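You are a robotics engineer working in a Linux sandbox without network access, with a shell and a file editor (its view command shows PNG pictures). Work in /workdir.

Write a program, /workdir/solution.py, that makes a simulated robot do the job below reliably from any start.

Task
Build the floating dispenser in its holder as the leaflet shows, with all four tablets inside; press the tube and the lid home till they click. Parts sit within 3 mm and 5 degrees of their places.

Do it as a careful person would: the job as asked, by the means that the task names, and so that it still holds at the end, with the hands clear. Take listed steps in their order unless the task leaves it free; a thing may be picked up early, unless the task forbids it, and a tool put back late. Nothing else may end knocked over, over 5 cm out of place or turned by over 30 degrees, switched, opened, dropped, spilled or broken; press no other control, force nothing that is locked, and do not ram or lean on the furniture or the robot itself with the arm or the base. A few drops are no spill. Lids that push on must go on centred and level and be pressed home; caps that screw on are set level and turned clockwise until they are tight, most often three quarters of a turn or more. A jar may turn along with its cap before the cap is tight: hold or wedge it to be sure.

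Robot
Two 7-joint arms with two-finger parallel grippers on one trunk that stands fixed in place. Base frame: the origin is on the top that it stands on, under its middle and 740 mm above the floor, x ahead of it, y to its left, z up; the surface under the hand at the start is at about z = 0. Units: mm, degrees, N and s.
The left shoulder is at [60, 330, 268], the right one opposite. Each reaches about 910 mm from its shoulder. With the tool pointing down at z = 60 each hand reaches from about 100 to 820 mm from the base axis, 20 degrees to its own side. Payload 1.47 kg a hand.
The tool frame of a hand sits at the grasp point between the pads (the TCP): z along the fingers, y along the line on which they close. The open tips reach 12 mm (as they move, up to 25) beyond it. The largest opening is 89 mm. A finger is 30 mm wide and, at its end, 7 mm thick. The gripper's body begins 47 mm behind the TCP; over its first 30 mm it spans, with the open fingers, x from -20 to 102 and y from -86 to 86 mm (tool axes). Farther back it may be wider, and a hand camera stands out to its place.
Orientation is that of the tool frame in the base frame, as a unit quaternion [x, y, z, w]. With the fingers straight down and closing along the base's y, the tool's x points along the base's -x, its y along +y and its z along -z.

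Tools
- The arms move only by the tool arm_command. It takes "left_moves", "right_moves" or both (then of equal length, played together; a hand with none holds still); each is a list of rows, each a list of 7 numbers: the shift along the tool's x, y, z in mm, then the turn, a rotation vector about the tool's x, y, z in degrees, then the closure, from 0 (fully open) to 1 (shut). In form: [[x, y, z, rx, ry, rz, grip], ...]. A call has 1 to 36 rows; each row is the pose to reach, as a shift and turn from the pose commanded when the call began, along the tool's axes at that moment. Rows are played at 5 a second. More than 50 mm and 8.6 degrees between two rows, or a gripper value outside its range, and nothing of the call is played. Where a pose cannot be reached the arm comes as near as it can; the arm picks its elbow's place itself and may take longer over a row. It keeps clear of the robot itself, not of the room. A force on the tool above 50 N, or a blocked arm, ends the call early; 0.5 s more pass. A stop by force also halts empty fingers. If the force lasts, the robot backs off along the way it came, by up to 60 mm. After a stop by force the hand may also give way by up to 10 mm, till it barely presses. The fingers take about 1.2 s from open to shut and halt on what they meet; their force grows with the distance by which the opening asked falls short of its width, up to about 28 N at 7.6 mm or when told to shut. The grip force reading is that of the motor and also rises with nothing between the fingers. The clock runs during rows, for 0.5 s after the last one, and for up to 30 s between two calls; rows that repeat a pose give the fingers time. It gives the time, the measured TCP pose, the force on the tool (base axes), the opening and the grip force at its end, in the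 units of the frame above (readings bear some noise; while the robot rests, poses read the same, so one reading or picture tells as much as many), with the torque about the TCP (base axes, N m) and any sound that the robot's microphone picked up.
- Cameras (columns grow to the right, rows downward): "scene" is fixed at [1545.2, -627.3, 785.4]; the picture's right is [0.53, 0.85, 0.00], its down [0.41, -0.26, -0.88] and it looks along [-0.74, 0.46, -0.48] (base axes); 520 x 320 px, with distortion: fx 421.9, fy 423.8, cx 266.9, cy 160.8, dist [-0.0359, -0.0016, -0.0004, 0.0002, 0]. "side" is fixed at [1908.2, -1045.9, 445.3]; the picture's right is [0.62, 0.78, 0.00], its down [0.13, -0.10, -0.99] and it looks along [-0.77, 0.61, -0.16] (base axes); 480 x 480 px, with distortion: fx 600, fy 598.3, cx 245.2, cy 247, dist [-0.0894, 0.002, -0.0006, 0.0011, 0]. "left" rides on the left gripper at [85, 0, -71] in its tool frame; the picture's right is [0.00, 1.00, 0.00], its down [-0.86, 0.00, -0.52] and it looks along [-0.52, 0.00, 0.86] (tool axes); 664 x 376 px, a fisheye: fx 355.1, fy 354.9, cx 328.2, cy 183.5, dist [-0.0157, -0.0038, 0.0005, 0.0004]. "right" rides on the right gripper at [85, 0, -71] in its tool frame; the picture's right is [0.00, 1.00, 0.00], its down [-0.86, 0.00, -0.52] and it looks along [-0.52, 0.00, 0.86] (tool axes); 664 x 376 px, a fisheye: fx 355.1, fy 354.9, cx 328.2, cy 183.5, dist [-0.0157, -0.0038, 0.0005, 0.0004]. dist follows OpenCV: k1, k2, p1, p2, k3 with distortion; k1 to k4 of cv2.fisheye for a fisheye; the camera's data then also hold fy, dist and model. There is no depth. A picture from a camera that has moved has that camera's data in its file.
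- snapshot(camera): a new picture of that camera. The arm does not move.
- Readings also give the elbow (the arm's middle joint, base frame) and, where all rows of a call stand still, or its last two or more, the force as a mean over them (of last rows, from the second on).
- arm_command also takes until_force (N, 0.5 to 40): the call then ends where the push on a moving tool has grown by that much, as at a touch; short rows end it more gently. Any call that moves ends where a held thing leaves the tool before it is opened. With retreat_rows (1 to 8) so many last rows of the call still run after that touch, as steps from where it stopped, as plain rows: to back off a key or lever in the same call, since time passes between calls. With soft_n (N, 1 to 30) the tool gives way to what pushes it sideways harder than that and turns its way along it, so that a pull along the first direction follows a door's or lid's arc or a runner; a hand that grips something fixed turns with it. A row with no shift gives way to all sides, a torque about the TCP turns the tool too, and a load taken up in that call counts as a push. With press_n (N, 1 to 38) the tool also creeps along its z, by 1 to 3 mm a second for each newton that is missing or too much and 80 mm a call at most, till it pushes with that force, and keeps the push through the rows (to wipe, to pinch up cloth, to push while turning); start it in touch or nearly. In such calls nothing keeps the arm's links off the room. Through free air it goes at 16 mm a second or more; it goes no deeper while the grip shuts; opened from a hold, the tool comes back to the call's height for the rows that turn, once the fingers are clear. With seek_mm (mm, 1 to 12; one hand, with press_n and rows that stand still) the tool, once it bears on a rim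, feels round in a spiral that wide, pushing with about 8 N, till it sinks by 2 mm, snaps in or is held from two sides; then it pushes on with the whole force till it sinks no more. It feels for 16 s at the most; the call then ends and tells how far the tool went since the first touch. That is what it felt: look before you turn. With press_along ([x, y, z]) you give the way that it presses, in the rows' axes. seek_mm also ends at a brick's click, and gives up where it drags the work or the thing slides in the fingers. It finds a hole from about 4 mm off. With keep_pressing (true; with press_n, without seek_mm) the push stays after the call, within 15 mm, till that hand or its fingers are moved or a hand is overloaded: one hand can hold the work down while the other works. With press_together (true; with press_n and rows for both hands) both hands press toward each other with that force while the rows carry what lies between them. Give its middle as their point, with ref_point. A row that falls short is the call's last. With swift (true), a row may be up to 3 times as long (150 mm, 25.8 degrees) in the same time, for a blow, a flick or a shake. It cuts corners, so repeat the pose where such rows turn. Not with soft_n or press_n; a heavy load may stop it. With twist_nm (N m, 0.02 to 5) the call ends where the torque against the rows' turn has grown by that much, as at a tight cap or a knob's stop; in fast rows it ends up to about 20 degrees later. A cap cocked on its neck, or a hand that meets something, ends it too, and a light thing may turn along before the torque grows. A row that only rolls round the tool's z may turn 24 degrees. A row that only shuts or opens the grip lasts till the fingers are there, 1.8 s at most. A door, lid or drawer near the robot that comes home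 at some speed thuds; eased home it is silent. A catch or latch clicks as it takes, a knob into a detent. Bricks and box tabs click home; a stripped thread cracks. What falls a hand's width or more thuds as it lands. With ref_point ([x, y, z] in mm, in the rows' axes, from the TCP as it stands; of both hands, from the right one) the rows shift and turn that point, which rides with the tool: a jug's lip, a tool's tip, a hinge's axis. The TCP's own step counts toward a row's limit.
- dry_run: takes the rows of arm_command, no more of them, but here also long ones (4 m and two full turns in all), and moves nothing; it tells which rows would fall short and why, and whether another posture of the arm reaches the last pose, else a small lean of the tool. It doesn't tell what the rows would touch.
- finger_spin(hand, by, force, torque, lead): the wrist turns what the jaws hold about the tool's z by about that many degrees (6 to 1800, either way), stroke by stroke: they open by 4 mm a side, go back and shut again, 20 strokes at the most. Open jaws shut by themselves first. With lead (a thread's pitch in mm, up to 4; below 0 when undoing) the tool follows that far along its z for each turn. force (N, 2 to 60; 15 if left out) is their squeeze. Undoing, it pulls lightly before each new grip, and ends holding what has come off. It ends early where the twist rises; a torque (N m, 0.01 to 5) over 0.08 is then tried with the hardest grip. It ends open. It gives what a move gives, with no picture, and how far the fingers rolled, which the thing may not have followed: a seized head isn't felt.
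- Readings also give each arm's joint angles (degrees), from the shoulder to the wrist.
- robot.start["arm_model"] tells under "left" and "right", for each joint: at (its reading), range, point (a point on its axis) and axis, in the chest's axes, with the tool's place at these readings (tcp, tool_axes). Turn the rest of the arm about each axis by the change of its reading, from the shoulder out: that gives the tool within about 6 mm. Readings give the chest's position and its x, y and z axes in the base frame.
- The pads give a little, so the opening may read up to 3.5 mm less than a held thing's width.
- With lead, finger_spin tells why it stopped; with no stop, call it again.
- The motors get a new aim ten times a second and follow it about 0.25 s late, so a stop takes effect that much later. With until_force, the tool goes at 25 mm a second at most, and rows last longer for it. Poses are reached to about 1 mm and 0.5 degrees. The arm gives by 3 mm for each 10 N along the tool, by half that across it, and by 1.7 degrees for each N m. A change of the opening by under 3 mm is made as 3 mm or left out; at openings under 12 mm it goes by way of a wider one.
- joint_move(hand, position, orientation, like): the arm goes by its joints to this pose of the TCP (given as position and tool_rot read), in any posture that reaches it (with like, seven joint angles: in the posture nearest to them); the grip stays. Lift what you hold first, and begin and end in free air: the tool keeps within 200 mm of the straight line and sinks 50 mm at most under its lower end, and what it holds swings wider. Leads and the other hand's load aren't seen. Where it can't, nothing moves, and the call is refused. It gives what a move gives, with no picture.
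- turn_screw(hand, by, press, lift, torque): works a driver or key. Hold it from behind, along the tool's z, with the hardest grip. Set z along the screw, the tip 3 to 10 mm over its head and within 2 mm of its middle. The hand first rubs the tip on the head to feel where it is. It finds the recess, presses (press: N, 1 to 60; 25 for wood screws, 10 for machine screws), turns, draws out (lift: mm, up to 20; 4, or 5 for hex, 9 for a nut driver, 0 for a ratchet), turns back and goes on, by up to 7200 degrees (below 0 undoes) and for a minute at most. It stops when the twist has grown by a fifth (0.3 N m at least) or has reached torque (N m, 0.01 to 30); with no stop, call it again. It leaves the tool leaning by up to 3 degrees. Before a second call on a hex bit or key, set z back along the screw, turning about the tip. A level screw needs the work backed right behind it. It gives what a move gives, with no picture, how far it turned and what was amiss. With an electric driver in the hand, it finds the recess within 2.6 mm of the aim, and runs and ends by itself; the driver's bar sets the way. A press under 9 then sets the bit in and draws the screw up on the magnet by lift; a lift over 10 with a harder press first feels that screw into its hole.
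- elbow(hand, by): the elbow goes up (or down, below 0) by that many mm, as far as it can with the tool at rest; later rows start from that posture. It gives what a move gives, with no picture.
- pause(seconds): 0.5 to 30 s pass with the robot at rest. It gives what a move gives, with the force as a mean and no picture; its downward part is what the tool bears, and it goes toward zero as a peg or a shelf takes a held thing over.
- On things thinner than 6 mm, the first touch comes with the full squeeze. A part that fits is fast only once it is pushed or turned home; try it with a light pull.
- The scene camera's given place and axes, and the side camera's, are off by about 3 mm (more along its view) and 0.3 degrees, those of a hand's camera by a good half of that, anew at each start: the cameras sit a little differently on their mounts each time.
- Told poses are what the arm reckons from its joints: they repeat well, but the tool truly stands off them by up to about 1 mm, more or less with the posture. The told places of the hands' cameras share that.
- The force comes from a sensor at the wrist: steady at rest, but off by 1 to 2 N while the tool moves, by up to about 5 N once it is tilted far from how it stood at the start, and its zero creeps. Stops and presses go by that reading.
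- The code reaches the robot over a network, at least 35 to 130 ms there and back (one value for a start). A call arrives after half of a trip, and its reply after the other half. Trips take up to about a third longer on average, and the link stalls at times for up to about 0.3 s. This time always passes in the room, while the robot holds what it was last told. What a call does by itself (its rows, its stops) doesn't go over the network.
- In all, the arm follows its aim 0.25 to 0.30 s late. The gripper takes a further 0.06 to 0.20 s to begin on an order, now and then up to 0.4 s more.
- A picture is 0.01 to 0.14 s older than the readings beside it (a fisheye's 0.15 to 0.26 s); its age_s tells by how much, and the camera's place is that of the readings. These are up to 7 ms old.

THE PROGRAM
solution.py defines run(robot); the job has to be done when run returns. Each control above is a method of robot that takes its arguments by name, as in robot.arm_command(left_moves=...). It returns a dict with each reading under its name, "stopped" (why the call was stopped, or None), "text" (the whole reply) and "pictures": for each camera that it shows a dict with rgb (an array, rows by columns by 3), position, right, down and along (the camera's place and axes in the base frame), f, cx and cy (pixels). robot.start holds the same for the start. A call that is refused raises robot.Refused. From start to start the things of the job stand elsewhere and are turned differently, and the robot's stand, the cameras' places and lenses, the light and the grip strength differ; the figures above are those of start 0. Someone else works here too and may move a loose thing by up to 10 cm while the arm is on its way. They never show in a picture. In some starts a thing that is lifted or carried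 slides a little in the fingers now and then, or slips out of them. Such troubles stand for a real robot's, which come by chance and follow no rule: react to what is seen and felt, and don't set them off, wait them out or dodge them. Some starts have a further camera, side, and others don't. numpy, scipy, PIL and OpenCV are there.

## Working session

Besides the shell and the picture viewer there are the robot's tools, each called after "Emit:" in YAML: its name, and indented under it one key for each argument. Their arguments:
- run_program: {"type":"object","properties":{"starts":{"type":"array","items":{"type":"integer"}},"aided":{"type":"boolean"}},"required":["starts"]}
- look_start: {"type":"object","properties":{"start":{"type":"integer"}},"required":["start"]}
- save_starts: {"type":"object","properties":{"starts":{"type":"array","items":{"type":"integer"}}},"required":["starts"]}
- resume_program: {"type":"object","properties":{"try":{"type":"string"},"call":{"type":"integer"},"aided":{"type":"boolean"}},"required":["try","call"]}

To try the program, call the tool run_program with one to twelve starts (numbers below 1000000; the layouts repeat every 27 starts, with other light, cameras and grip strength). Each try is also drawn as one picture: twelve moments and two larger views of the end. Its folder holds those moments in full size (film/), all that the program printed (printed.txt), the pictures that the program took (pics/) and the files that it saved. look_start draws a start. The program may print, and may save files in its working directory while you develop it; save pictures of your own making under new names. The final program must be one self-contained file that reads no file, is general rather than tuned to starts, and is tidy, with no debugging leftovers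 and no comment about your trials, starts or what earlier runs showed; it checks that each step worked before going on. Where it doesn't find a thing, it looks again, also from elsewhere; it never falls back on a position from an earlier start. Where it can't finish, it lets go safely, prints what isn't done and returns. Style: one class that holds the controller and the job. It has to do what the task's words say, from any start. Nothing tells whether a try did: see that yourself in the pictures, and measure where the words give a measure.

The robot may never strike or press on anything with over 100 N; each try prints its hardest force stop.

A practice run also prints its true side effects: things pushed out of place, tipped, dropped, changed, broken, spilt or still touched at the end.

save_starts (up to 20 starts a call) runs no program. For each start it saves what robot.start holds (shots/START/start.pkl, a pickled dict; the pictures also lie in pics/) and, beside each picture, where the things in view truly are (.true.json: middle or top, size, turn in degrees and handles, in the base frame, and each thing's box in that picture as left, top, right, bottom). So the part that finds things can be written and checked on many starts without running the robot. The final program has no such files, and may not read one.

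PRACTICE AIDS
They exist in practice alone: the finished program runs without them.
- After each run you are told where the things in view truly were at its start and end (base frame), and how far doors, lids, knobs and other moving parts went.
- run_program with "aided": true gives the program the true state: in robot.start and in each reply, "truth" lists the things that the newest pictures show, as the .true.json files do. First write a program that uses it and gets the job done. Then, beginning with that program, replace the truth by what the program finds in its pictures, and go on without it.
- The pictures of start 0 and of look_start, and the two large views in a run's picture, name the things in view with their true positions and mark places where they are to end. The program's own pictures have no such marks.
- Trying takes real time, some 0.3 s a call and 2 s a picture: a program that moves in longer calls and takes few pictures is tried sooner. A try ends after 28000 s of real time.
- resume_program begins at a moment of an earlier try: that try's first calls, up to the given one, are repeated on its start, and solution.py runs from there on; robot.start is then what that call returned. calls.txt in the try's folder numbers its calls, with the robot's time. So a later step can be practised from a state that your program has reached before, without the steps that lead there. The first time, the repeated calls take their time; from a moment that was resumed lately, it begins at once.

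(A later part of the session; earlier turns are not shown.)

```bash
cd /workdir; cat src/10_head.py src/20_parts.py src/30_vision.py
```

```text
"""Builds the floating dispenser in its holder, in the leaflet's order: flow sleeve, ballast
weight, tablet tube (pressed home), four tablets, float, lid (pressed home).

Units are mm, degrees and N; positions are in the robot's base frame unless told otherwise.
"""
from types import SimpleNamespace

import cv2
import numpy as np
from scipy import ndimage
from scipy.optimize import least_squares
from scipy.spatial.transform import Rotation

# ------------------------------------------------------------------------------------------
# The robot
# ------------------------------------------------------------------------------------------
HANDS = ("left", "right")
SIDE = {"left": 1, "right": -1}
OTHER = {"left": "right", "right": "left"}
UP = np.array([0.0, 0.0, 1.0])
TOOL_DOWN = np.diag([-1.0, 1.0, -1.0])
FULL_OPENING = 89.0
CAMERA_PLACE = np.array([85.0, 0.0, -71.0])
CAMERA_PITCH = 31.1
ROW_SHIFT, ROW_TURN, CALL_ROWS = 42.0, 8.0, 21
STRAIGHTEST_ELBOW = 42.0


def turn(vector):
    """Rotation matrix of a rotation vector in degrees."""
    return Rotation.from_rotvec(vector, degrees=True).as_matrix()


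def turn_between(first, second):
    """Rotation vector, in the base frame, that takes one orientation to another."""
    return Rotation.from_matrix(second @ first.T).as_rotvec(degrees=True)


def unit(vector):
    return vector / (np.linalg.norm(vector, axis=-1, keepdims=True) + 1e-12)


def wrap(angle):
    return (angle + 180.0) % 360.0 - 180.0


def heading(vector):
    return np.degrees(np.arctan2(vector[1], vector[0]))


def level(angle):
    """Horizontal unit vector with the given heading."""
    return np.array([np.cos(np.radians(angle)), np.sin(np.radians(angle)), 0.0])


def slant(axis):
    """Angle between a unit vector and the vertical."""
    return np.degrees(np.arccos(np.clip(axis[2], -1.0, 1.0)))


def attitude(yaw, tilt=0.0):
    """Tool orientation whose camera faces `yaw` and whose fingers lean by `tilt` that way."""
    return turn([0, 0, yaw]) @ turn([0, -tilt, 0]) @ TOOL_DOWN


def yaw_and_tilt(rot):
    yaw = heading(rot[:, 1]) - 90.0
    return yaw, np.degrees(np.arctan2(rot[:, 2] @ level(yaw), -rot[2, 2]))


def frame_along(axis):
    """Any orientation whose z is the given axis."""
    first = unit(np.cross([0.0, 1.0, 0.0] if abs(axis[1]) < 0.9 else [1.0, 0.0, 0.0], axis))
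    return np.column_stack([first, np.cross(axis, first), axis])


def tip_reach(opening):
    """How far the finger tips stand beyond the TCP; the fingers swing on 55 mm links."""
    return np.sqrt(55.0 ** 2 - (opening / 2 - 9.0) ** 2) - 30.0


# ------------------------------------------------------------------------------------------
# The parts
# ------------------------------------------------------------------------------------------
def round_part(colour, section, rims, walls, outline, core, **more):
    """A body of revolution. `section` is its (radius, height) polygon, `rims` are the circles
    that show as edges, `walls` its cylinders (radius, from, to); the circles `outline` bound its
    patch of colour from outside and `core` from inside. Heights are kept from the part's middle."""
    section = np.array(section, float)
    radius, height = section.max(0)
    solid = np.zeros((int(height * 4) + 9, int(radius * 4) + 9), np.uint8)
    cv2.fillPoly(solid, [np.round(section * 4 + [0, 4]).astype(np.int32)], 1)
    solid = cv2.erode(solid, np.ones((5, 5), np.uint8))
    middle = np.array([0.0, height / 2])
    return SimpleNamespace(
        colour=colour, radius=radius, height=height, solid=solid,
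        rims=np.array(rims, float) - middle, outline=np.array(outline, float) - middle,
        core=np.array(core, float) - middle,
        walls=np.array(walls, float).reshape(-1, 3) - [0.0, height / 2, height / 2], **more)


# width: where it is gripped; grip: height of the finger tips over its foot for building it in;
# lowest: the same for shifting or turning it; seat: height of its foot in the finished dispenser.
PARTS = {
    "sleeve": round_part(
        "blue",
        [(0, 0), (25, 0), (26, 1), (26, 58), (23.5, 58), (23.5, 18), (18, 18), (18, 4), (0, 4)],
        rims=[(25.8, 58), (23.5, 58), (25.6, 0.6)], walls=[(26, 2, 56)],
        outline=[(25.6, 0.5), (26, 58)], core=[(25.6, 0.5), (26, 58)],
        width=52.0, grip=36.0, lowest=25.0, seat=12.0),
    "ballast": round_part(
        "pale", [(0, 0), (15.5, 0), (17, 1.5), (17, 11.5), (15.5, 13), (0, 13)],
        rims=[(15.4, 13), (17, 1.5)], walls=[],
        outline=[(17, 2), (17, 12)], core=[(16, 0.5), (16, 12.5)],
        width=34.0, grip=4.5, lowest=3.0, seat=16.5),
    "tube": round_part(
        "pale",
        [(0, 0), (20.5, 0), (22.2, 2), (22.2, 69.5), (28, 69.5), (28, 73.5), (22.2, 73.5),
         (22.2, 125), (20.1, 125), (20.1, 3.5), (0, 3.5)],
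        rims=[(22.2, 125), (20.1, 125), (28, 73.5), (28, 69.5), (22, 1.5)],
        walls=[(22.2, 4, 68), (22.2, 76, 123)],
        outline=[(21.5, 0.5), (28, 69.5), (28, 73.5), (22.2, 125)], core=[(21.5, 1), (22.2, 125)],
        width=44.4, grip=76.0, lowest=76.0, seat=30.5),
    "tablet": round_part(
        "pale", [(0, 0), (15.8, 0), (18, 2.3), (18, 13.7), (15.8, 16), (0, 16)],
        rims=[(16, 16), (18, 13.7), (18, 2.3), (16, 0)], walls=[(18, 4, 12)],
        outline=[(17.5, 4), (17.5, 15)], core=[(16.5, 0.5), (16.5, 15.5)],
        width=36.0, grip=7.0, lowest=3.0, seat=34.0),
    "float": round_part(
        "pale",
        [(22.5, 0), (50, 0), (68.4, 9), (68.4, 14), (60, 19), (27.8, 25), (27.8, 38), (22.5, 38)],
        rims=[(27.7, 37.7), (22.5, 37.7), (67.6, 14)], walls=[],
        outline=[(68, 14), (27.8, 38)], core=[(66, 15)],
        width=55.6, grip=27.0, lowest=26.5, seat=104.0),
    "lid": round_part(
        "blue", [(22.7, 0), (26.4, 0), (26.4, 16), (25.4, 17), (0, 17), (0, 13), (22.7, 13)],
        rims=[(26.2, 16.4), (26.2, 0.5), (22.7, 0)], walls=[(26.4, 4, 13)],
        outline=[(26.3, 0.5), (26.3, 16.4)], core=[(26.3, 0.5), (26.3, 16.4)],
        width=52.8, grip=5.0, lowest=3.0, seat=142.5),
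}
BUILD_ORDER = ("sleeve", "ballast", "tube", "tablet", "tablet", "tablet", "tablet", "float", "lid")
TUBE_REST_SLANT = 85.0
TUBE_REST_HEIGHT = 27.3
TINT_LIMIT = 0.33
LOOSE_TOP = 60.0

PLATE_HALF, PLATE_TOP = 55.0, 12.0
BOLT_OFFSET, BOLT_TOP = 42.9, 14.5
SOCKET_RADIUS, SOCKET_TOP = 33.5, 34.0
LEAFLET_HALF, LEAFLET_DEPTH, LEAFLET_TOP, LEAFLET_LEAN = 210.0, 193.0, 265.0, 27.0
WALL_GAP = 10.0


def thing(kind, centre, axis=UP, **more):
    return SimpleNamespace(kind=kind, centre=np.array(centre, float), axis=np.array(axis, float), **more)


def circles(radii_and_heights, count):
    """Points and tangents on circles round the z axis."""
    angle = np.linspace(0, 2 * np.pi, count, endpoint=False)
    radius, height = np.asarray(radii_and_heights, float).T[:, :, None]
    points = np.stack([radius * np.cos(angle), radius * np.sin(angle), height + 0 * angle], -1)
    tangents = np.broadcast_to(np.stack([-np.sin(angle), np.cos(angle), 0 * angle], -1), points.shape)
    return points.reshape(-1, 3), tangents.reshape(-1, 3)


def visible_edges(shape, centre, axis, eye):
    """Points and tangents on those edges of a part that can be seen from `eye`."""
    frame = frame_along(axis)
    eye = (eye - centre) @ frame
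    points, tangents = ([each] for each in circles(shape.rims, 72))
    for radius, low, high in shape.walls:
        away = np.hypot(eye[0], eye[1])
        if away > 1.2 * radius:
            heights = np.arange(low, high, 2.5)
            for side in (-1, 1):
                foot = radius * level(heading(eye) + side * np.degrees(np.arccos(radius / away)))
                points.append(foot + heights[:, None] * UP)
                tangents.append(np.tile(UP, (len(heights), 1)))
    points, tangents = np.vstack(points), np.vstack(tangents)
    steps = np.arange(0.5, np.hypot(2 * shape.radius, shape.height), 1.0)
    sight = points[:, None] + unit(eye - points)[:, None] * steps[:, None]
    rows = np.clip((sight[..., 2] + shape.height / 2) * 4 + 4.5, 0, shape.solid.shape[0] - 1)
    columns = np.minimum(np.hypot(sight[..., 0], sight[..., 1]) * 4 + 0.5, shape.solid.shape[1] - 1)
    seen = ~shape.solid[rows.astype(int), columns.astype(int)].any(1)
    return points[seen] @ frame.T + centre, tangents[seen] @ frame.T


def bolt_places(holder):
    """The four bolt heads of a holder given as (x, y, yaw)."""
    return np.array([[holder[0], holder[1], BOLT_TOP] + np.sqrt(2) * BOLT_OFFSET * level(holder[2] + angle)
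                     for angle in (45, 135, 225, 315)])


# ------------------------------------------------------------------------------------------
# Cameras
# ------------------------------------------------------------------------------------------
def make_view(picture, opening=None):
    """A picture with its camera. For a hand camera, `opening` is that of the fingers."""
    left, _, right = np.linalg.svd(np.array([picture["right"], picture["down"], picture["along"]], float))
    view = SimpleNamespace(
        rgb=np.asarray(picture["rgb"])[..., :3].astype(np.float32), pos=np.array(picture["position"], float),
        rot=left @ right, focal=np.array([picture["f"], picture.get("fy", picture["f"])], float),
        middle=np.array([picture["cx"], picture["cy"]], float), fisheye=picture.get("model") == "fisheye",
        dist=np.array(picture.get("dist", [0.0] * 5), float), opening=opening, masks=None)
    view.smooth = cv2.GaussianBlur(view.rgb, (0, 0), 0.7)
    if opening is not None:
        sin, cos = np.sin(np.radians(CAMERA_PITCH)), np.cos(np.radians(CAMERA_PITCH))
        view.tool_rot = view.rot.T @ np.array([[0, 1, 0], [-cos, 0, -sin], [-sin, 0, cos]])
        view.tool_pos = view.pos - view.tool_rot @ CAMERA_PLACE
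    return view


def remounted(view, mount):
    """The view with its camera shifted and turned by `mount` (six numbers, camera axes)."""
    return SimpleNamespace(**{**vars(view), "pos": view.pos + mount[:3] @ view.rot, "rot": turn(mount[3:]) @ view.rot})


def distortion(view, value):
    square, k = value * value, view.dist
    if view.fisheye:
        return 1 + square * (k[0] + square * (k[1] + square * (k[2] + square * k[3])))
    return 1 + square * (k[0] + square * k[1])


def project(view, points):
    """Pixels of points; those far off the camera's axis land well outside the picture."""
    local = (np.asarray(points, float) - view.pos) @ view.rot.T
    across = np.hypot(local[..., 0], local[..., 1]) + 1e-9
    angle = np.arctan2(across, local[..., 2])
    spread = np.minimum(angle, 1.5) if view.fisheye else np.tan(np.minimum(angle, 1.0))
    return local[..., :2] * (spread * distortion(view, spread) / across)[..., None] * view.focal + view.middle


def sight_lines(view, pixels):
    offset = (np.asarray(pixels, float) - view.middle) / view.focal
    radius = np.hypot(offset[..., 0], offset[..., 1]) + 1e-9
    spread = radius
    for _ in range(5):
        spread = radius / distortion(view, spread)
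    angle = spread if view.fisheye else np.arctan(spread)
    return np.concatenate([offset * (np.sin(angle) / radius)[..., None], np.cos(angle)[..., None]], -1) @ view.rot


def at_height(view, pixels, height):
    """Where the sight lines of pixels meet a level plane."""
    lines = sight_lines(view, pixels)
    return view.pos + lines * ((height - view.pos[2]) / np.minimum(lines[..., 2], -1e-3))[..., None]


def in_picture(view, pixels, margin=0.0):
    size = np.array(view.rgb.shape[1::-1]) - 1
    return ((pixels >= margin) & (pixels <= size - margin)).all(-1)


def sample(image, pixels):
    """Values of an image at a two-dimensional array of pixels."""
    pixels = pixels.astype(np.float32)
    return cv2.remap(image, pixels[..., 0], pixels[..., 1], cv2.INTER_LINEAR)


def finger_boxes(opening):
    """The fingers and their links as boxes (low corner, high corner) in the tool frame."""
    tip, half = tip_reach(opening), opening / 2
    one = [((-15, half, tip - 20), (15, half + 7, tip)),
           ((-15, half, tip - 52), (15, half + 14, tip - 18)),
           ((-15, half + 2, tip - 75), (15, half + 30, tip - 40))]
    return np.array(one + [((low[0], -high[1], low[2]), (high[0], -low[1], high[2])) for low, high in one], float)


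def behind_fingers(view, points, margin=0.0):
    """Which points the fingers hide from the hand's camera."""
    if view.opening is None:
        return np.zeros(len(points), bool)
    eye = (view.pos - view.tool_pos) @ view.tool_rot
    lines = (points - view.pos) @ view.tool_rot + 1e-9
    boxes = finger_boxes(view.opening) + np.array([-margin, margin])[:, None]
    cuts = (boxes[:, :, None, :] - eye) / lines
    enter, leave = cuts.min(1).max(-1), cuts.max(1).min(-1)
    return ((enter < leave) & (enter > 0) & (enter < 1)).any(0)


def colour_masks(view):
    """Sorts the pixels into table, blue, pale and dark by how they differ from the table's green."""
    if view.masks is None:
        logs = np.log(cv2.GaussianBlur(view.rgb, (0, 0), 1.3) + 4)
        green = 2 * logs[..., 1] - logs[..., 0] - logs[..., 2]
        blue = logs[..., 2] - logs[..., 1]
        light = np.log(view.smooth.mean(-1) + 4)
        usable = (blue < 0.05) & (light > 3.5)
        likely = usable & (green > np.percentile(green[usable], 85) - 0.1)
        strength = np.median(green[likely])
        green, blue, light = green - strength, blue - np.median(blue[likely]), light - np.median(light[likely])
        is_blue = (blue > 0.33) & (logs[..., 2] - logs[..., 0] > 0.3)
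        is_table = (green > -0.4 * strength) & (light < 0.38) & ~is_blue
        rest = ~is_table & ~is_blue
        free = np.ones(light.shape, bool)
        if view.opening is not None:
            grid = np.stack(np.meshgrid(np.arange(0, light.shape[1], 4), np.arange(0, light.shape[0], 4)), -1)
            hidden = behind_fingers(view, view.pos + 500 * sight_lines(view, grid).reshape(-1, 3), 0.8)
            free = ~np.kron(hidden.reshape(grid.shape[:2]), np.ones((4, 4), bool))[:light.shape[0], :light.shape[1]]
        view.masks = dict(table=is_table & free, blue=is_blue & free, pale=rest & (light > -0.05) & free,
                          dark=rest & (light <= -0.05) & free, free=free, green=1 + green / strength, light=light)
    return view.masks


# ------------------------------------------------------------------------------------------
# Measuring a part by its edges
# ------------------------------------------------------------------------------------------
def moved(part, twist):
    """The part shifted and turned about its middle by six numbers."""
    return thing(part.kind, part.centre + twist[:3], turn(twist[3:]) @ part.axis)


def edge_profiles(view, part, shape, twists, reach):
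    """Edge strength across each visible edge of a part, and how far each twist shifts that edge."""
    points, tangents = visible_edges(shape, part.centre, part.axis, view.pos)
    pixels = project(view, points)
    keep = in_picture(view, pixels, 3) & ~behind_fingers(view, points, 0.3)
    points, tangents, pixels = points[keep], tangents[keep], pixels[keep]
    offsets = np.arange(-reach, reach + 0.01, 0.5)
    if not len(points):
        return np.zeros((0, len(offsets))), np.zeros((0, len(twists)))
    along = unit(project(view, points + 0.1 * tangents) - pixels)
    normal = along[:, ::-1] * [1, -1]
    line = pixels[:, None] + normal[:, None] * offsets[:, None]
    colours = sum(sample(view.smooth, line + step * along[:, None]) for step in (-1.5, 0, 1.5)) / 3
    strength = np.linalg.norm(np.gradient(colours, 0.5, axis=1), axis=-1) * in_picture(view, line, 1)
    motions = twists[:, None, :3] + np.cross(np.radians(twists[:, None, 3:]), points - part.centre)
    shifts = ((project(view, points + 0.01 * motions) - pixels) * normal).sum(-1).T / 0.01
    return ndimage.gaussian_filter1d(strength, 0.8, axis=1), shifts


def fit_edges(views, part, twists, search=0, shape=None):
    """Fits a part's pose to the edges in some views. Each row of `twists` is one way in which it
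    may be off, scaled to the expected size of that error; the first `search` of them are tried on
    a grid before the fine fit. The result's `support` is the share of its edges that was found."""
    shape, twists = shape or PARTS[part.kind], np.array(twists, float)
    amounts = np.zeros(len(twists))

    def profiles(reach):
        found = [edge_profiles(view, moved(part, amounts @ twists), shape, twists, reach) for view in views]
        return np.vstack([each[0] for each in found]), np.vstack([each[1] for each in found])

    for span in (2.0, 0.6) if search else ():
        strength, shifts = profiles(30)
        strength = ndimage.gaussian_filter1d(strength / (strength + 8), span, axis=1)
        grid = np.stack(np.meshgrid(*[np.linspace(-span, span, 21 if search > 2 else 41)] * search), -1)
        grid = grid.reshape(-1, search)
        columns = np.clip(np.round(grid @ shifts[:, :search].T * 2).astype(int) + 60, 0, 120)
        amounts[:search] += grid[strength[np.arange(len(strength)), columns].sum(1).argmax()]
    support = 0.0
    for reach in (3.0, 2.0, 2.0, 2.0):
        strength, shifts = profiles(reach)
        if len(strength) < 12:
            break
        rows, peak = np.arange(len(strength)), strength.argmax(1)
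        inner = np.clip(peak, 1, strength.shape[1] - 2)
        before, top, after = (strength[rows, inner + step] for step in (-1, 0, 1))
        offset = (inner + np.clip((before - after) / (2 * (before - 2 * top + after) - 1e-6), -1, 1)) / 2 - reach
        weight = (peak == inner) * np.clip((top - 1.5) / 5, 0, 1)
        step = np.zeros(len(twists))
        for _ in range(4):
            error = offset - shifts @ step
            robust = weight / (1 + (error / 0.6) ** 2) ** 2 if step.any() else weight
            step = np.linalg.solve((shifts.T * robust) @ shifts + np.eye(len(twists)),
                                   (shifts.T * robust) @ offset - amounts)
        amounts += step
        support = np.mean((weight > 0.2) & (abs(offset - shifts @ step) < 1.0))
    result = moved(part, amounts @ twists)
    result.support = support
    return result


def twists_along(rot, *errors):
    """Rows for fit_edges from pairs (index of the shift or turn along the axes `rot`, its size)."""
    rows = np.zeros((len(errors), 6))
    for row, (index, size) in zip(rows, errors):
        row[index // 3 * 3:index // 3 * 3 + 3] = size * rot[:, index % 3]
    return rows
```

```bash
cd /workdir; cat src/40_finding.py
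```

```text
# ------------------------------------------------------------------------------------------
# Finding the holder, the leaflet and the wall
# ------------------------------------------------------------------------------------------
CELL = 5.0
GROUND = np.stack(np.meshgrid(np.arange(-100, 1400, CELL), np.arange(-900, 900, CELL), indexing="ij"), -1)


def ground_maps(views, height=0.0):
    """Maps from above: where any view shows bare table, and where the views show pale or dark."""
    points = np.dstack([GROUND, np.full(GROUND.shape[:2], height)])
    counts = {name: np.zeros(GROUND.shape[:2]) for name in ("table", "pale", "dark", "free")}
    for view in views:
        pixels = project(view, points)
        for name, count in counts.items():
            count += sample(colour_masks(view)[name].astype(np.float32), pixels) * in_picture(view, pixels, 1)
    table = ndimage.binary_opening(counts["table"] > 0.6, iterations=2)
    labels = ndimage.label(table)[0]
    table &= labels == np.bincount(labels[table], minlength=1).argmax()
    shares = {name: counts[name] / np.maximum(counts["free"], 1) * ~table for name in ("pale", "dark")}
    return dict(table=table * 1.0, covered=(counts["free"] > 0.5) & ~table, **shares)


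def best_match(layers, size, yaws):
    """Score, place and yaw at which a pattern fits best. A layer is a map and a function that
    tells which places (ahead, aside) of the pattern should show on that map."""
    steps = np.arange(-size, size + 1, CELL)
    x, y = np.meshgrid(steps, steps, indexing="ij")
    best = (-np.inf, None, None)
    for yaw in yaws:
        cos, sin, _ = level(yaw)
        score = 0
        for image, region in layers:
            kernel = region(cos * x + sin * y, abs(cos * y - sin * x)).astype(np.float32)
            score = score + cv2.filter2D(image.astype(np.float32), -1, kernel / kernel.sum(), borderType=0)
        if score.max() / len(layers) > best[0]:
            best = (score.max() / len(layers), GROUND[np.unravel_index(score.argmax(), score.shape)], yaw)
    return best


def find_holder(views):
    """The dark square plate as (x, y, yaw), or None."""
    maps = ground_maps(views, PLATE_TOP)
    dark = maps["dark"] * (np.linalg.norm(GROUND, axis=-1) > 110)
    score, place, yaw = best_match(
        [(dark, lambda ahead, aside: np.maximum(abs(ahead), aside) < PLATE_HALF),
         (maps["table"], lambda ahead, aside: abs(np.maximum(abs(ahead), aside) - PLATE_HALF - 8) < 8)],
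        110, range(-44, 46, 2))
    return np.array([*place, yaw]) if score > 0.7 else None


def find_leaflet(views):
    """The middle of the leaflet's lower edge and the way in which it leans, or None."""
    maps = ground_maps(views)
    score, place, yaw = best_match(
        [(maps["table"], lambda ahead, aside: (abs(ahead + 12) < 12) & (aside < LEAFLET_HALF)),
         (maps["pale"], lambda ahead, aside: (abs(ahead - 12) < 12) & (aside < LEAFLET_HALF)),
         (maps["covered"], lambda ahead, aside: (abs(ahead - 90) < 90) & (aside < LEAFLET_HALF)),
         (maps["table"], lambda ahead, aside: (abs(ahead - 45) < 45) & (abs(aside - LEAFLET_HALF - 15) < 15))],
        290, np.arange(-135, 135, 1.5))
    return np.array([*place, yaw]) if score > 0.75 else None


def find_wall(views, holder, leaflet):
    """The wall behind the leaflet, which runs along the table: its direction and its distance."""
    away = level(holder[2] + 90 * np.round((leaflet[2] - holder[2]) / 90))[:2]
    cells = GROUND[ground_maps(views)["table"] > 0]
    strips = np.round(cells @ [-away[1], away[0]] / 40)
    edge = np.percentile([(cells[strips == strip] @ away).max() for strip in np.unique(strips)], 75)
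    behind = leaflet[:2] + LEAFLET_DEPTH * level(leaflet[2])[:2]
    return np.append(away, 0.0), max(edge, behind @ away) + WALL_GAP


def bolt_pixels(view, holder):
    """Pixels of the holder's bolt heads near where they are expected; NaN for those not seen."""
    places, grey = bolt_places(holder), view.rgb.mean(-1)
    rows, columns = np.indices(grey.shape)
    found = np.full((4, 2), np.nan)
    for index, place in enumerate(places):
        pixel, scale = project(view, place), view.focal[0] / np.linalg.norm(place - view.pos)
        if not in_picture(view, pixel, 13 * scale) or behind_fingers(view, place[None], 6.0)[0]:
            continue
        for radius in (11.0, 9.5, 9.5, 7.6, 7.6):
            near = np.hypot(columns - pixel[0], rows - pixel[1]) < radius * scale
            low, high = np.percentile(grey[near], [25, 88])
            weight = np.clip((grey[near] - low) / (high - low + 1e-6) * 2.5 - 0.5, 0, 1) + 1e-9
            pixel = np.array([weight @ columns[near], weight @ rows[near]]) / weight.sum()
        if high > 1.3 * low:
            found[index] = pixel
    return found


def fit_holder_and_mount(views, holder):
    """Fits the holder and the error of a hand camera's mount to the bolts in that hand's views.
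    Gives both, or None where too few bolts agree."""
    mount = np.zeros(6)
    for _ in range(2):
        pixels = np.array([bolt_pixels(remounted(view, mount), holder) for view in views])
        seen = ~np.isnan(pixels[..., 0])
        if seen.sum() < 6:
            return None

        def misfit(values):
            model = np.array([project(remounted(view, values[3:]), bolt_places(values)) for view in views])
            return np.concatenate([(model - pixels)[seen].ravel(), values[3:6] * 0.15, values[6:] * 1.5])

        result = least_squares(misfit, np.concatenate([holder, mount]), loss="cauchy", f_scale=0.7)
        holder, mount = result.x[:3], result.x[3:]
    return (holder, mount) if np.percentile(abs(result.fun[:-6]), 75) < 1.0 else None


# ------------------------------------------------------------------------------------------
# Finding the loose parts
# ------------------------------------------------------------------------------------------
def resting(kind, place, lying_towards=None):
    """A part at rest on the table: upright, or lying with its top towards a heading."""
    shape = PARTS[kind]
    if lying_towards is None:
        return thing(kind, [*place[:2], shape.height / 2])
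    lean, height = (TUBE_REST_SLANT, TUBE_REST_HEIGHT) if kind == "tube" else (90.0, shape.radius)
    axis = np.sin(np.radians(lean)) * level(lying_towards) + np.cos(np.radians(lean)) * UP
    return thing(kind, [*place[:2], height], axis)


def is_lying(part):
    return 45 < slant(part.axis) < 135


def is_unusual(part):
    """Whether a part rests otherwise than it is laid out: the tube lying, the others upright."""
    return is_lying(part) != (part.kind == "tube") or slant(part.axis) > 135


def patch_maps(view, colour):
    """A view's patches of one colour, and four layers: how well each pixel suits the inside of
    such a part, how well its surroundings, whether it shows table, and whether it is in sight."""
    masks = colour_masks(view)
    if (colour, "patches") not in masks:
        solid = cv2.morphologyEx(masks[colour].astype(np.uint8), cv2.MORPH_CLOSE, np.ones((3, 3), np.uint8)) > 0
        labels = ndimage.label(ndimage.binary_fill_holes(solid) & ~solid)[0]
        holes = (labels > 0) & (np.bincount(labels.ravel())[labels] < 0.06 * labels.size)
        patches = solid | holes
        solid |= holes & ~masks["table"]
        inside = np.where(solid, 1.0, np.where(masks["table"], 0.0, 0.4))
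        around = np.where(masks["table"], 1.0, np.where(solid, 0.0, 0.75))
        layers = np.dstack([inside, around, masks["table"], masks["free"]]) * masks["free"][..., None]
        masks[colour, "patches"] = patches, cv2.GaussianBlur(layers.astype(np.float32), (0, 0), 0.8)
    return masks[colour, "patches"]


def silhouette(view, part, core=False):
    """A part's convex outline in a view. Its core leaves out what may be lost in the shade."""
    shape = PARTS[part.kind]
    corners = circles(shape.core if core else shape.outline, 24)[0] @ frame_along(part.axis).T + part.centre
    if core and shape.colour == "pale" and part.kind != "float":
        corners = corners[corners[:, 2] > 0.3 * corners[:, 2].max()]
    return cv2.convexHull(project(view, corners).astype(np.float32), clockwise=False)[:, 0]


def covers(view, part, point, margin):
    """Whether a point lies within a part's silhouette, widened by `margin` pixels."""
    return cv2.pointPolygonTest(silhouette(view, part), tuple(map(float, project(view, point))), True) > -margin


def rim_pixels(hull, widening):
    """Evenly spaced pixels round a convex outline that is widened by so many pixels."""
    hull = np.vstack([hull, hull[:1]])
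    run = np.append(0, np.cumsum(np.linalg.norm(np.diff(hull, axis=0), axis=1)))
    rim = np.column_stack([np.interp(np.linspace(0, run[-1], 48, endpoint=False), run, each) for each in hull.T])
    return rim + widening * unit(np.roll(rim, -1, 0) - np.roll(rim, 1, 0))[:, ::-1] * [1, -1]


def outline_match(view, part, span, count=9):
    """Slides a part's outline over the table by up to `span`. Gives the best match with the
    view's colours, the share of the outline that is in sight, and the shift."""
    steps = np.linspace(-span, span, count)
    shifts = np.stack(np.meshgrid(steps, steps, 0.0), -1).reshape(-1, 3)
    slide = (project(view, part.centre + shifts) - project(view, part.centre))[:, None]
    slack = view.focal[0] / np.linalg.norm(part.centre - view.pos) * (0.6 + 0.7 * span / (count - 1))
    layers, core = patch_maps(view, PARTS[part.kind].colour)[1], rim_pixels(silhouette(view, part, True), -0.5 - slack)
    inner, deeper = sample(layers, slide + core), sample(layers, slide + 0.6 * core + 0.4 * core.mean(0))
    outer = sample(layers, slide + rim_pixels(silhouette(view, part), 2.0 + slack))
    seen = np.minimum(inner[..., 3].mean(1), outer[..., 3].mean(1))
    filled = (inner[..., 0] * (1 - 0.5 * deeper[..., 2])).sum(1) / (inner[..., 3].sum(1) + 1)
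    apart = outer[..., 1].sum(1) / (outer[..., 3].sum(1) + 1)
    score = (filled + apart - 1) * (outer[..., 2].mean(1) > 0.3 * seen) * (seen > 0.3)
    best = score.argmax()
    return score[best], seen[best], shifts[best]


def is_gone(view, part):
    """Whether a view shows bare table where a part is thought to be."""
    core = rim_pixels(silhouette(view, part, True), 0.0)
    layers = sample(patch_maps(view, "pale")[1], np.array([share * core + (1 - share) * core.mean(0) for share in (0.3, 0.6)]))
    return layers[..., 2].mean() > (0.7 if part.kind == "float" else 0.5)


def patch_middles(view, colour):
    """Middle pixel and inner radius of each patch of a colour that has table beside it."""
    patches, layers = patch_maps(view, colour)
    depth = cv2.GaussianBlur(ndimage.distance_transform_edt(np.pad(patches, 1))[1:-1, 1:-1], (0, 0), 1.5)
    peaks = np.argwhere((depth == ndimage.maximum_filter(depth, 9)) & (depth > 2))
    middles = []
    for row, column in sorted(peaks, key=lambda peak: -depth[tuple(peak)]):
        pixel, radius = np.array([column, row]), depth[row, column]
        ring = pixel + (1.5 * radius + 3) * circles([(1, 0)], 24)[0][None, :, :2]
        if sample(layers, ring)[0, :, 2].mean() > 0.15 and all(
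                np.linalg.norm(pixel - other) > 1.2 * size for other, size in middles):
            middles.append((pixel, radius))
    return middles


def fitted_poses(view, kind, pixel, radius, allowed):
    """The best upright and the best lying pose of a part at a patch with that inner radius."""
    shape = PARTS[kind]
    for headings in [[None]] if kind == "float" else [[None], range(0, 180, 15)]:
        place = at_height(view, pixel, resting(kind, [0, 0], headings[0]).centre[2])
        width = radius * np.linalg.norm(place - view.pos) / view.focal[0]
        if not allowed(place) or not 0.35 * min(shape.radius, shape.height / 2) < width < 1.35 * shape.radius + 4:
            continue
        size, best = max(shape.radius, shape.height / 2), None
        for span, turns in ((0.6 * size, headings), (0.15 * size, (-6, 0, 6)), (0.05 * size, (-2, 0, 2))):
            options = turns if best is None else [None] if best[1] is None else [best[1] + each for each in turns]
            best = max(((outline_match(view, resting(kind, place, each), span), each) for each in options),
                       key=lambda match: match[0][0])
            place = place + best[0][2]
            if best[0][0] < 0.35:
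                break
        if best[0][0] > 0.5 and best[0][1] > 0.5:
            part = resting(kind, place, best[1])
            part.view = view
            yield part


def surface_values(view, image, part, rings):
    """An image's values on circles round a part's axis, and how squarely the wall faces the camera there."""
    points, tangents = (each @ frame_along(part.axis).T for each in circles(rings, 48))
    facing = (np.cross(tangents, part.axis) * unit(view.pos - part.centre - points)).sum(1)
    pixels = project(view, part.centre + points)
    clear = in_picture(view, pixels, 1) & ~behind_fingers(view, part.centre + points, 1.0)
    return sample(image, pixels[None])[0][clear], facing[clear]


def tube_axis(views, tube):
    """The tube's axis, pointing from the slotted end to the plain one."""
    slotted = np.zeros(2)
    for view in views:
        grooves = cv2.morphologyEx(colour_masks(view)["light"], cv2.MORPH_BLACKHAT, np.ones((13, 13), np.uint8))
        ends = [surface_values(view, grooves, tube, [(22.2, end * along) for along in range(18, 52, 3)])
                for end in (-1, 1)]
        if all((facing > 0.35).sum() > 30 for _, facing in ends):
            slotted += [values[facing > 0.35].mean() for values, facing in ends]
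    if slotted[0] >= slotted[1]:
        return tube.axis
    return tube.axis * [-1, -1, 1] if is_lying(tube) else -tube.axis


def tint(views, disc):
    """How green a disc is, the table being 1: tablets are tinted, the ballast is bare metal."""
    found = []
    for view in views:
        face = PARTS[disc.kind].height / 2 * np.sign((view.pos - disc.centre) @ disc.axis)
        image = np.dstack([colour_masks(view)["green"], view.smooth.max(-1)])
        values = surface_values(view, image, disc, [(4, face), (9, face)])[0]
        if len(values) > 60 and np.median(values[:, 1]) < 245:
            found.append(np.median(values[:, 0]))
    return np.median(found) if found else TINT_LIMIT


def find_parts(views, kinds, allowed, built=()):
    """The loose parts of these kinds in some views, at `allowed` places and apart from those `built` in."""
    shapes = {"tablet" if kind == "ballast" else kind for kind in kinds}
    candidates = [part for view in views for colour in {PARTS[kind].colour for kind in shapes}
                  for pixel, radius in patch_middles(view, colour) for kind in shapes if PARTS[kind].colour == colour
                  for part in fitted_poses(view, kind, pixel, radius, allowed) if allowed(part.centre)]
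    for part in candidates:
        matches = np.array([outline_match(view, part, 3.0 if len(views) > 1 else 0.5, 5)[:2] for view in views])
        matches[:, 0] -= 0.12 * is_unusual(part)
        part.match = max(matches[:, 0] * (matches[:, 1] > 0.5))
        part.weight = (np.maximum(matches[:, 0] - 0.4, 0) ** 2 * matches[:, 1]).sum()
    found = []
    for part in sorted(candidates, key=lambda each: -each.weight):
        if part.match > 0.6 and not any(is_gone(view, part) for view in views) and not any(
                covers(part.view, other, part.centre, 2) or np.linalg.norm(part.centre - other.centre) < 25
                for other in [*built, *found]):
            found.append(part)
    for part in found:
        if part.kind == "tube":
            part.axis = tube_axis(views, part)
        elif part.kind == "tablet":
            part.tint = tint(views, part)
    return found
```

```bash
cd /workdir; cat src/50_arms.py
```

```text
# ------------------------------------------------------------------------------------------
# Arm postures and free space
# ------------------------------------------------------------------------------------------
def arm_chain(model, readings):
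    """An arm's joints in the base frame."""
    chest, chest_axes = np.array(readings["chest position"], float), np.array(readings["chest axes"], float)
    axes = unit(np.array(model["axis"], float) @ chest_axes)
    cross = np.array([np.cross(np.eye(3), axis) for axis in axes])
    return SimpleNamespace(
        zero=np.array(model["at"], float), limits=np.array(model["range"], float), axes=axes, cross=cross,
        square=cross @ cross, points=np.array(model["point"], float) @ chest_axes + chest,
        tcp=np.array(model["tcp"], float) @ chest_axes + chest,
        rot=(np.array(model["tool_axes"], float) @ chest_axes).T)


def forward(chain, angles):
    """Tool position and orientation, and each joint's place and axis."""
    change = np.radians(angles - chain.zero)[:, None, None]
    turns = np.eye(3) + np.sin(change) * chain.cross + (1 - np.cos(change)) * chain.square
    rot, shift, points, axes = np.eye(3), np.zeros(3), np.empty((7, 3)), np.empty((7, 3))
    for index in range(7):
        points[index], axes[index] = rot @ chain.points[index] + shift, rot @ chain.axes[index]
        rot = rot @ turns[index]
        shift = points[index] - rot @ chain.points[index]
    return rot @ chain.tcp + shift, rot @ chain.rot, points, axes


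def follow(chain, angles, pos, rot, elbow_up=False):
    """The joint angles that the arm takes on moving to a pose, or None if it can't get there."""
    for _ in range(25 if elbow_up else 6):
        tcp, now, points, axes = forward(chain, angles)
        error = np.concatenate([(pos - tcp) / 300, np.radians(turn_between(now, rot))])
        jacobian = np.vstack([np.cross(axes, tcp - points).T / 300, axes.T])
        if elbow_up:
            error, jacobian = np.append(error, -np.radians(angles[2])), np.vstack([jacobian, np.eye(7)[2]])
        if np.linalg.norm(error) < 2e-3:
            inside = (angles > chain.limits[:, 0] + 5).all() and (angles < chain.limits[:, 1] - 5).all()
            return angles if inside and angles[3] > STRAIGHTEST_ELBOW else None
        step = np.degrees(jacobian.T @ np.linalg.solve(jacobian @ jacobian.T + 1e-5 * np.eye(len(error)), error))
        angles = angles + step / max(1.0, abs(step).max() / 25)
    return None


def polar(chain, hand, pos, rot):
    """A pose as azimuth about the shoulder, radius, height, wrist roll and tilt."""
    offset, (yaw, tilt) = pos - chain.points[0], yaw_and_tilt(rot)
    azimuth = heading(offset)
    return np.array([azimuth, np.hypot(*offset[:2]), pos[2], SIDE[hand] * (yaw - azimuth) % 360, tilt])


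def cartesian(chain, hand, place):
    azimuth, radius, height, roll, tilt = place
    pos = chain.points[0] * [1, 1, 0] + radius * level(azimuth) + height * UP
    return pos, attitude(azimuth + SIDE[hand] * roll, tilt)


def natural_posture(chain, hand, pos, rot):
    """Joint angles for a pose with the elbow up, or None."""
    azimuth, _, _, roll, _ = polar(chain, hand, pos, rot)
    return follow(chain, np.array([-SIDE[hand] * azimuth, 10, 0, 110, 0, 60, roll - 180.0]), pos, rot, True)


def sweep(chain, hand, corners):
    """Poses a row apart along a line through polar places."""
    poses = []
    for begin, end in zip(corners, corners[1:]):
        change = end - begin
        length = np.linalg.norm([np.radians(change[0]) * max(begin[1], end[1]), change[1], change[2]])
        rotation = np.hypot(change[0] + SIDE[hand] * change[3], change[4])
        count = int(np.ceil(max(length / ROW_SHIFT, rotation / ROW_TURN)))
        poses += [cartesian(chain, hand, begin + change * step / count) for step in range(1, count + 1)]
    return poses


def hand_balls(opening):
    """The fingers and the rest of the hand as balls (x, y, z, radius) in the tool frame."""
    tip, half = tip_reach(opening), opening / 2
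    fingers = [(x, side * (half + 3.5), tip - back, 4) for side in (-1, 1) for x in (-11, 0, 11) for back in (4, 14)]
    fingers += [(x, side * (half + 7), tip - back, 8) for side in (-1, 1) for x in (-8, 8) for back in (27, 42)]
    body = [(0, side * (half + 22), z, 20) for side in (-1, 1) for z in (-45, -68)]
    body += [(0, y, -88, 38) for y in (-25, 25)] + [(0, 0, -130, 48), (0, 0, -180, 52), (55, 0, -110, 20)]
    body += [(84, y, z, 21) for y in (-14, 14) for z in (-68, -85)]
    return np.array(fingers, float), np.array(body, float)


def arm_balls(chain, angles):
    """The upper arm, the elbow's housings, the forearm and the wrist as balls."""
    _, _, points, axes = forward(chain, angles)
    shoulder, elbow, wrist = points[1], points[3], points[5]
    shares = np.linspace(0, 1, 6)[1:, None]
    centres = [shoulder + shares * (elbow - shoulder), elbow + shares * (wrist - elbow),
               elbow + 55 * axes[3], elbow - 45 * axes[3], wrist + 40 * axes[5], wrist - 40 * axes[5], points[6]]
    return np.column_stack([np.vstack(centres), [75] * 5 + [85, 80, 70, 60, 60] + [50] * 4 + [55]])


def placed_balls(balls, pos, rot):
    return np.column_stack([balls[:, :3] @ rot.T + pos, balls[:, 3]])


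def drum(centre, axis, radius, height):
    """Distance function of a cylinder."""
    def distance(points):
        along = (points - centre) @ axis
        out = np.linalg.norm(points - centre - along[:, None] * axis, axis=1) - radius
        over = abs(along) - height / 2
        return np.hypot(np.maximum(out, 0), np.maximum(over, 0)) + np.minimum(np.maximum(out, over), 0)
    return distance


def block(faces):
    """Distance function of a convex solid given as (point, outward normal) of each face."""
    normals = np.array([normal for _, normal in faces])
    offsets = np.array([np.dot(point, normal) for point, normal in faces])
    return lambda points: (points @ normals.T - offsets).max(1)


def ball_cluster(balls):
    return lambda points: (np.linalg.norm(points[:, None] - balls[:, :3], axis=-1) - balls[:, 3]).min(1)


def box(low, high, centre=(0.0, 0.0, 0.0), yaw=0.0):
    axes = turn([0, 0, yaw]).T
    return [(centre + np.array(corner) @ axes, sign * axis) for corner, sign in ((low, -1), (high, 1)) for axis in axes]


def part_solid(part):
    return drum(part.centre, part.axis, PARTS[part.kind].radius, PARTS[part.kind].height)


def floor_at(height):
    return block([(height * UP, UP)])


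def furniture(holder, leaflet, wall):
    """Distance functions of the leaflet, the wall, the holder and the robot's camera mast."""
    edge, lean = np.array([*leaflet[:2], 0.0]), np.radians(LEAFLET_LEAN)
    board = (edge, np.sin(lean) * UP - np.cos(lean) * level(leaflet[2]))
    centre = np.array([*holder[:2], 0.0])
    return dict(
        leaflet=block(box((-5, -LEAFLET_HALF - 5, -99), (LEAFLET_DEPTH, LEAFLET_HALF + 5, LEAFLET_TOP), edge, leaflet[2])
                      + [board]),
        wall=block([(wall[0] * wall[1], -wall[0])]),
        plate=block(box((-PLATE_HALF, -PLATE_HALF, -99), (PLATE_HALF, PLATE_HALF, BOLT_TOP), centre, holder[2])),
        socket=drum(centre, UP, SOCKET_RADIUS, 2 * SOCKET_TOP),
        mast_foot=drum(np.zeros(3), UP, 53, 90), mast_plate=block(box((-130, -28, 40), (72, 28, 107))),
        mast=block(box((-300, -22, 100), (15, 22, 800))))


def clearances(balls, obstacles):
    """Least gap to each obstacle, for each of several sets of balls."""
    flat = np.reshape(balls, (-1, 4))
    return np.array([(distance(flat[:, :3]) - flat[:, 3]).reshape(len(balls), -1).min(1) for distance in obstacles])


def grasp_position(part, rot, lowest):
    """Where the TCP goes to take a part across its axis, the fingers ending `lowest` short of its far end."""
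    shape = PARTS[part.kind]
    far = -part.axis if part.axis @ rot[:, 2] < 0.1 else part.axis
    sin, cos = abs(far @ rot[:, 0]), max(far @ rot[:, 2], 1e-3)
    aside, depth = min(10.0, 15 * sin / cos), 10 * sin ** 2
    pad = [np.sign(far @ rot[:, 0]) * aside, 0.0, tip_reach(shape.width) - depth]
    pos = part.centre + far * (shape.height / 2 - lowest - (15 - aside) * sin - depth * cos) - rot @ pad
    corner = pos[2] + tip_reach(shape.width) * rot[2, 2] - 15 * abs(rot[2, 0])
    return pos + UP * max(0.0, 3.0 - corner)


def hover_position(part, pos, rot):
    """The place clear of the table's things from which the hand goes to `pos` at a part."""
    way = unit(UP - rot[:, 2])
    top = part.centre[2] + (PARTS[part.kind].radius if is_lying(part) else PARTS[part.kind].height / 2)
    return pos + way * max(40.0, (max(LOOSE_TOP + 45, top + 50) - pos[2]) / way[2])


def in_tool(part, pos, rot):
    return thing(part.kind, (part.centre - pos) @ rot, part.axis @ rot)


def in_base(part, pos, rot):
    return thing(part.kind, pos + rot @ part.centre, rot @ part.axis)


def part_balls(part):
    points = circles(PARTS[part.kind].outline, 12)[0] @ frame_along(part.axis).T + part.centre
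    return np.column_stack([points, np.full(len(points), 2.0)])


def looking_at(point, distance, rot, off_axis):
    """TCP position from which the hand's camera sees a point so many degrees off the fingers' direction."""
    sight = rot @ [-np.sin(np.radians(off_axis)), 0.0, np.cos(np.radians(off_axis))]
    return point - distance * sight - rot @ CAMERA_PLACE
```

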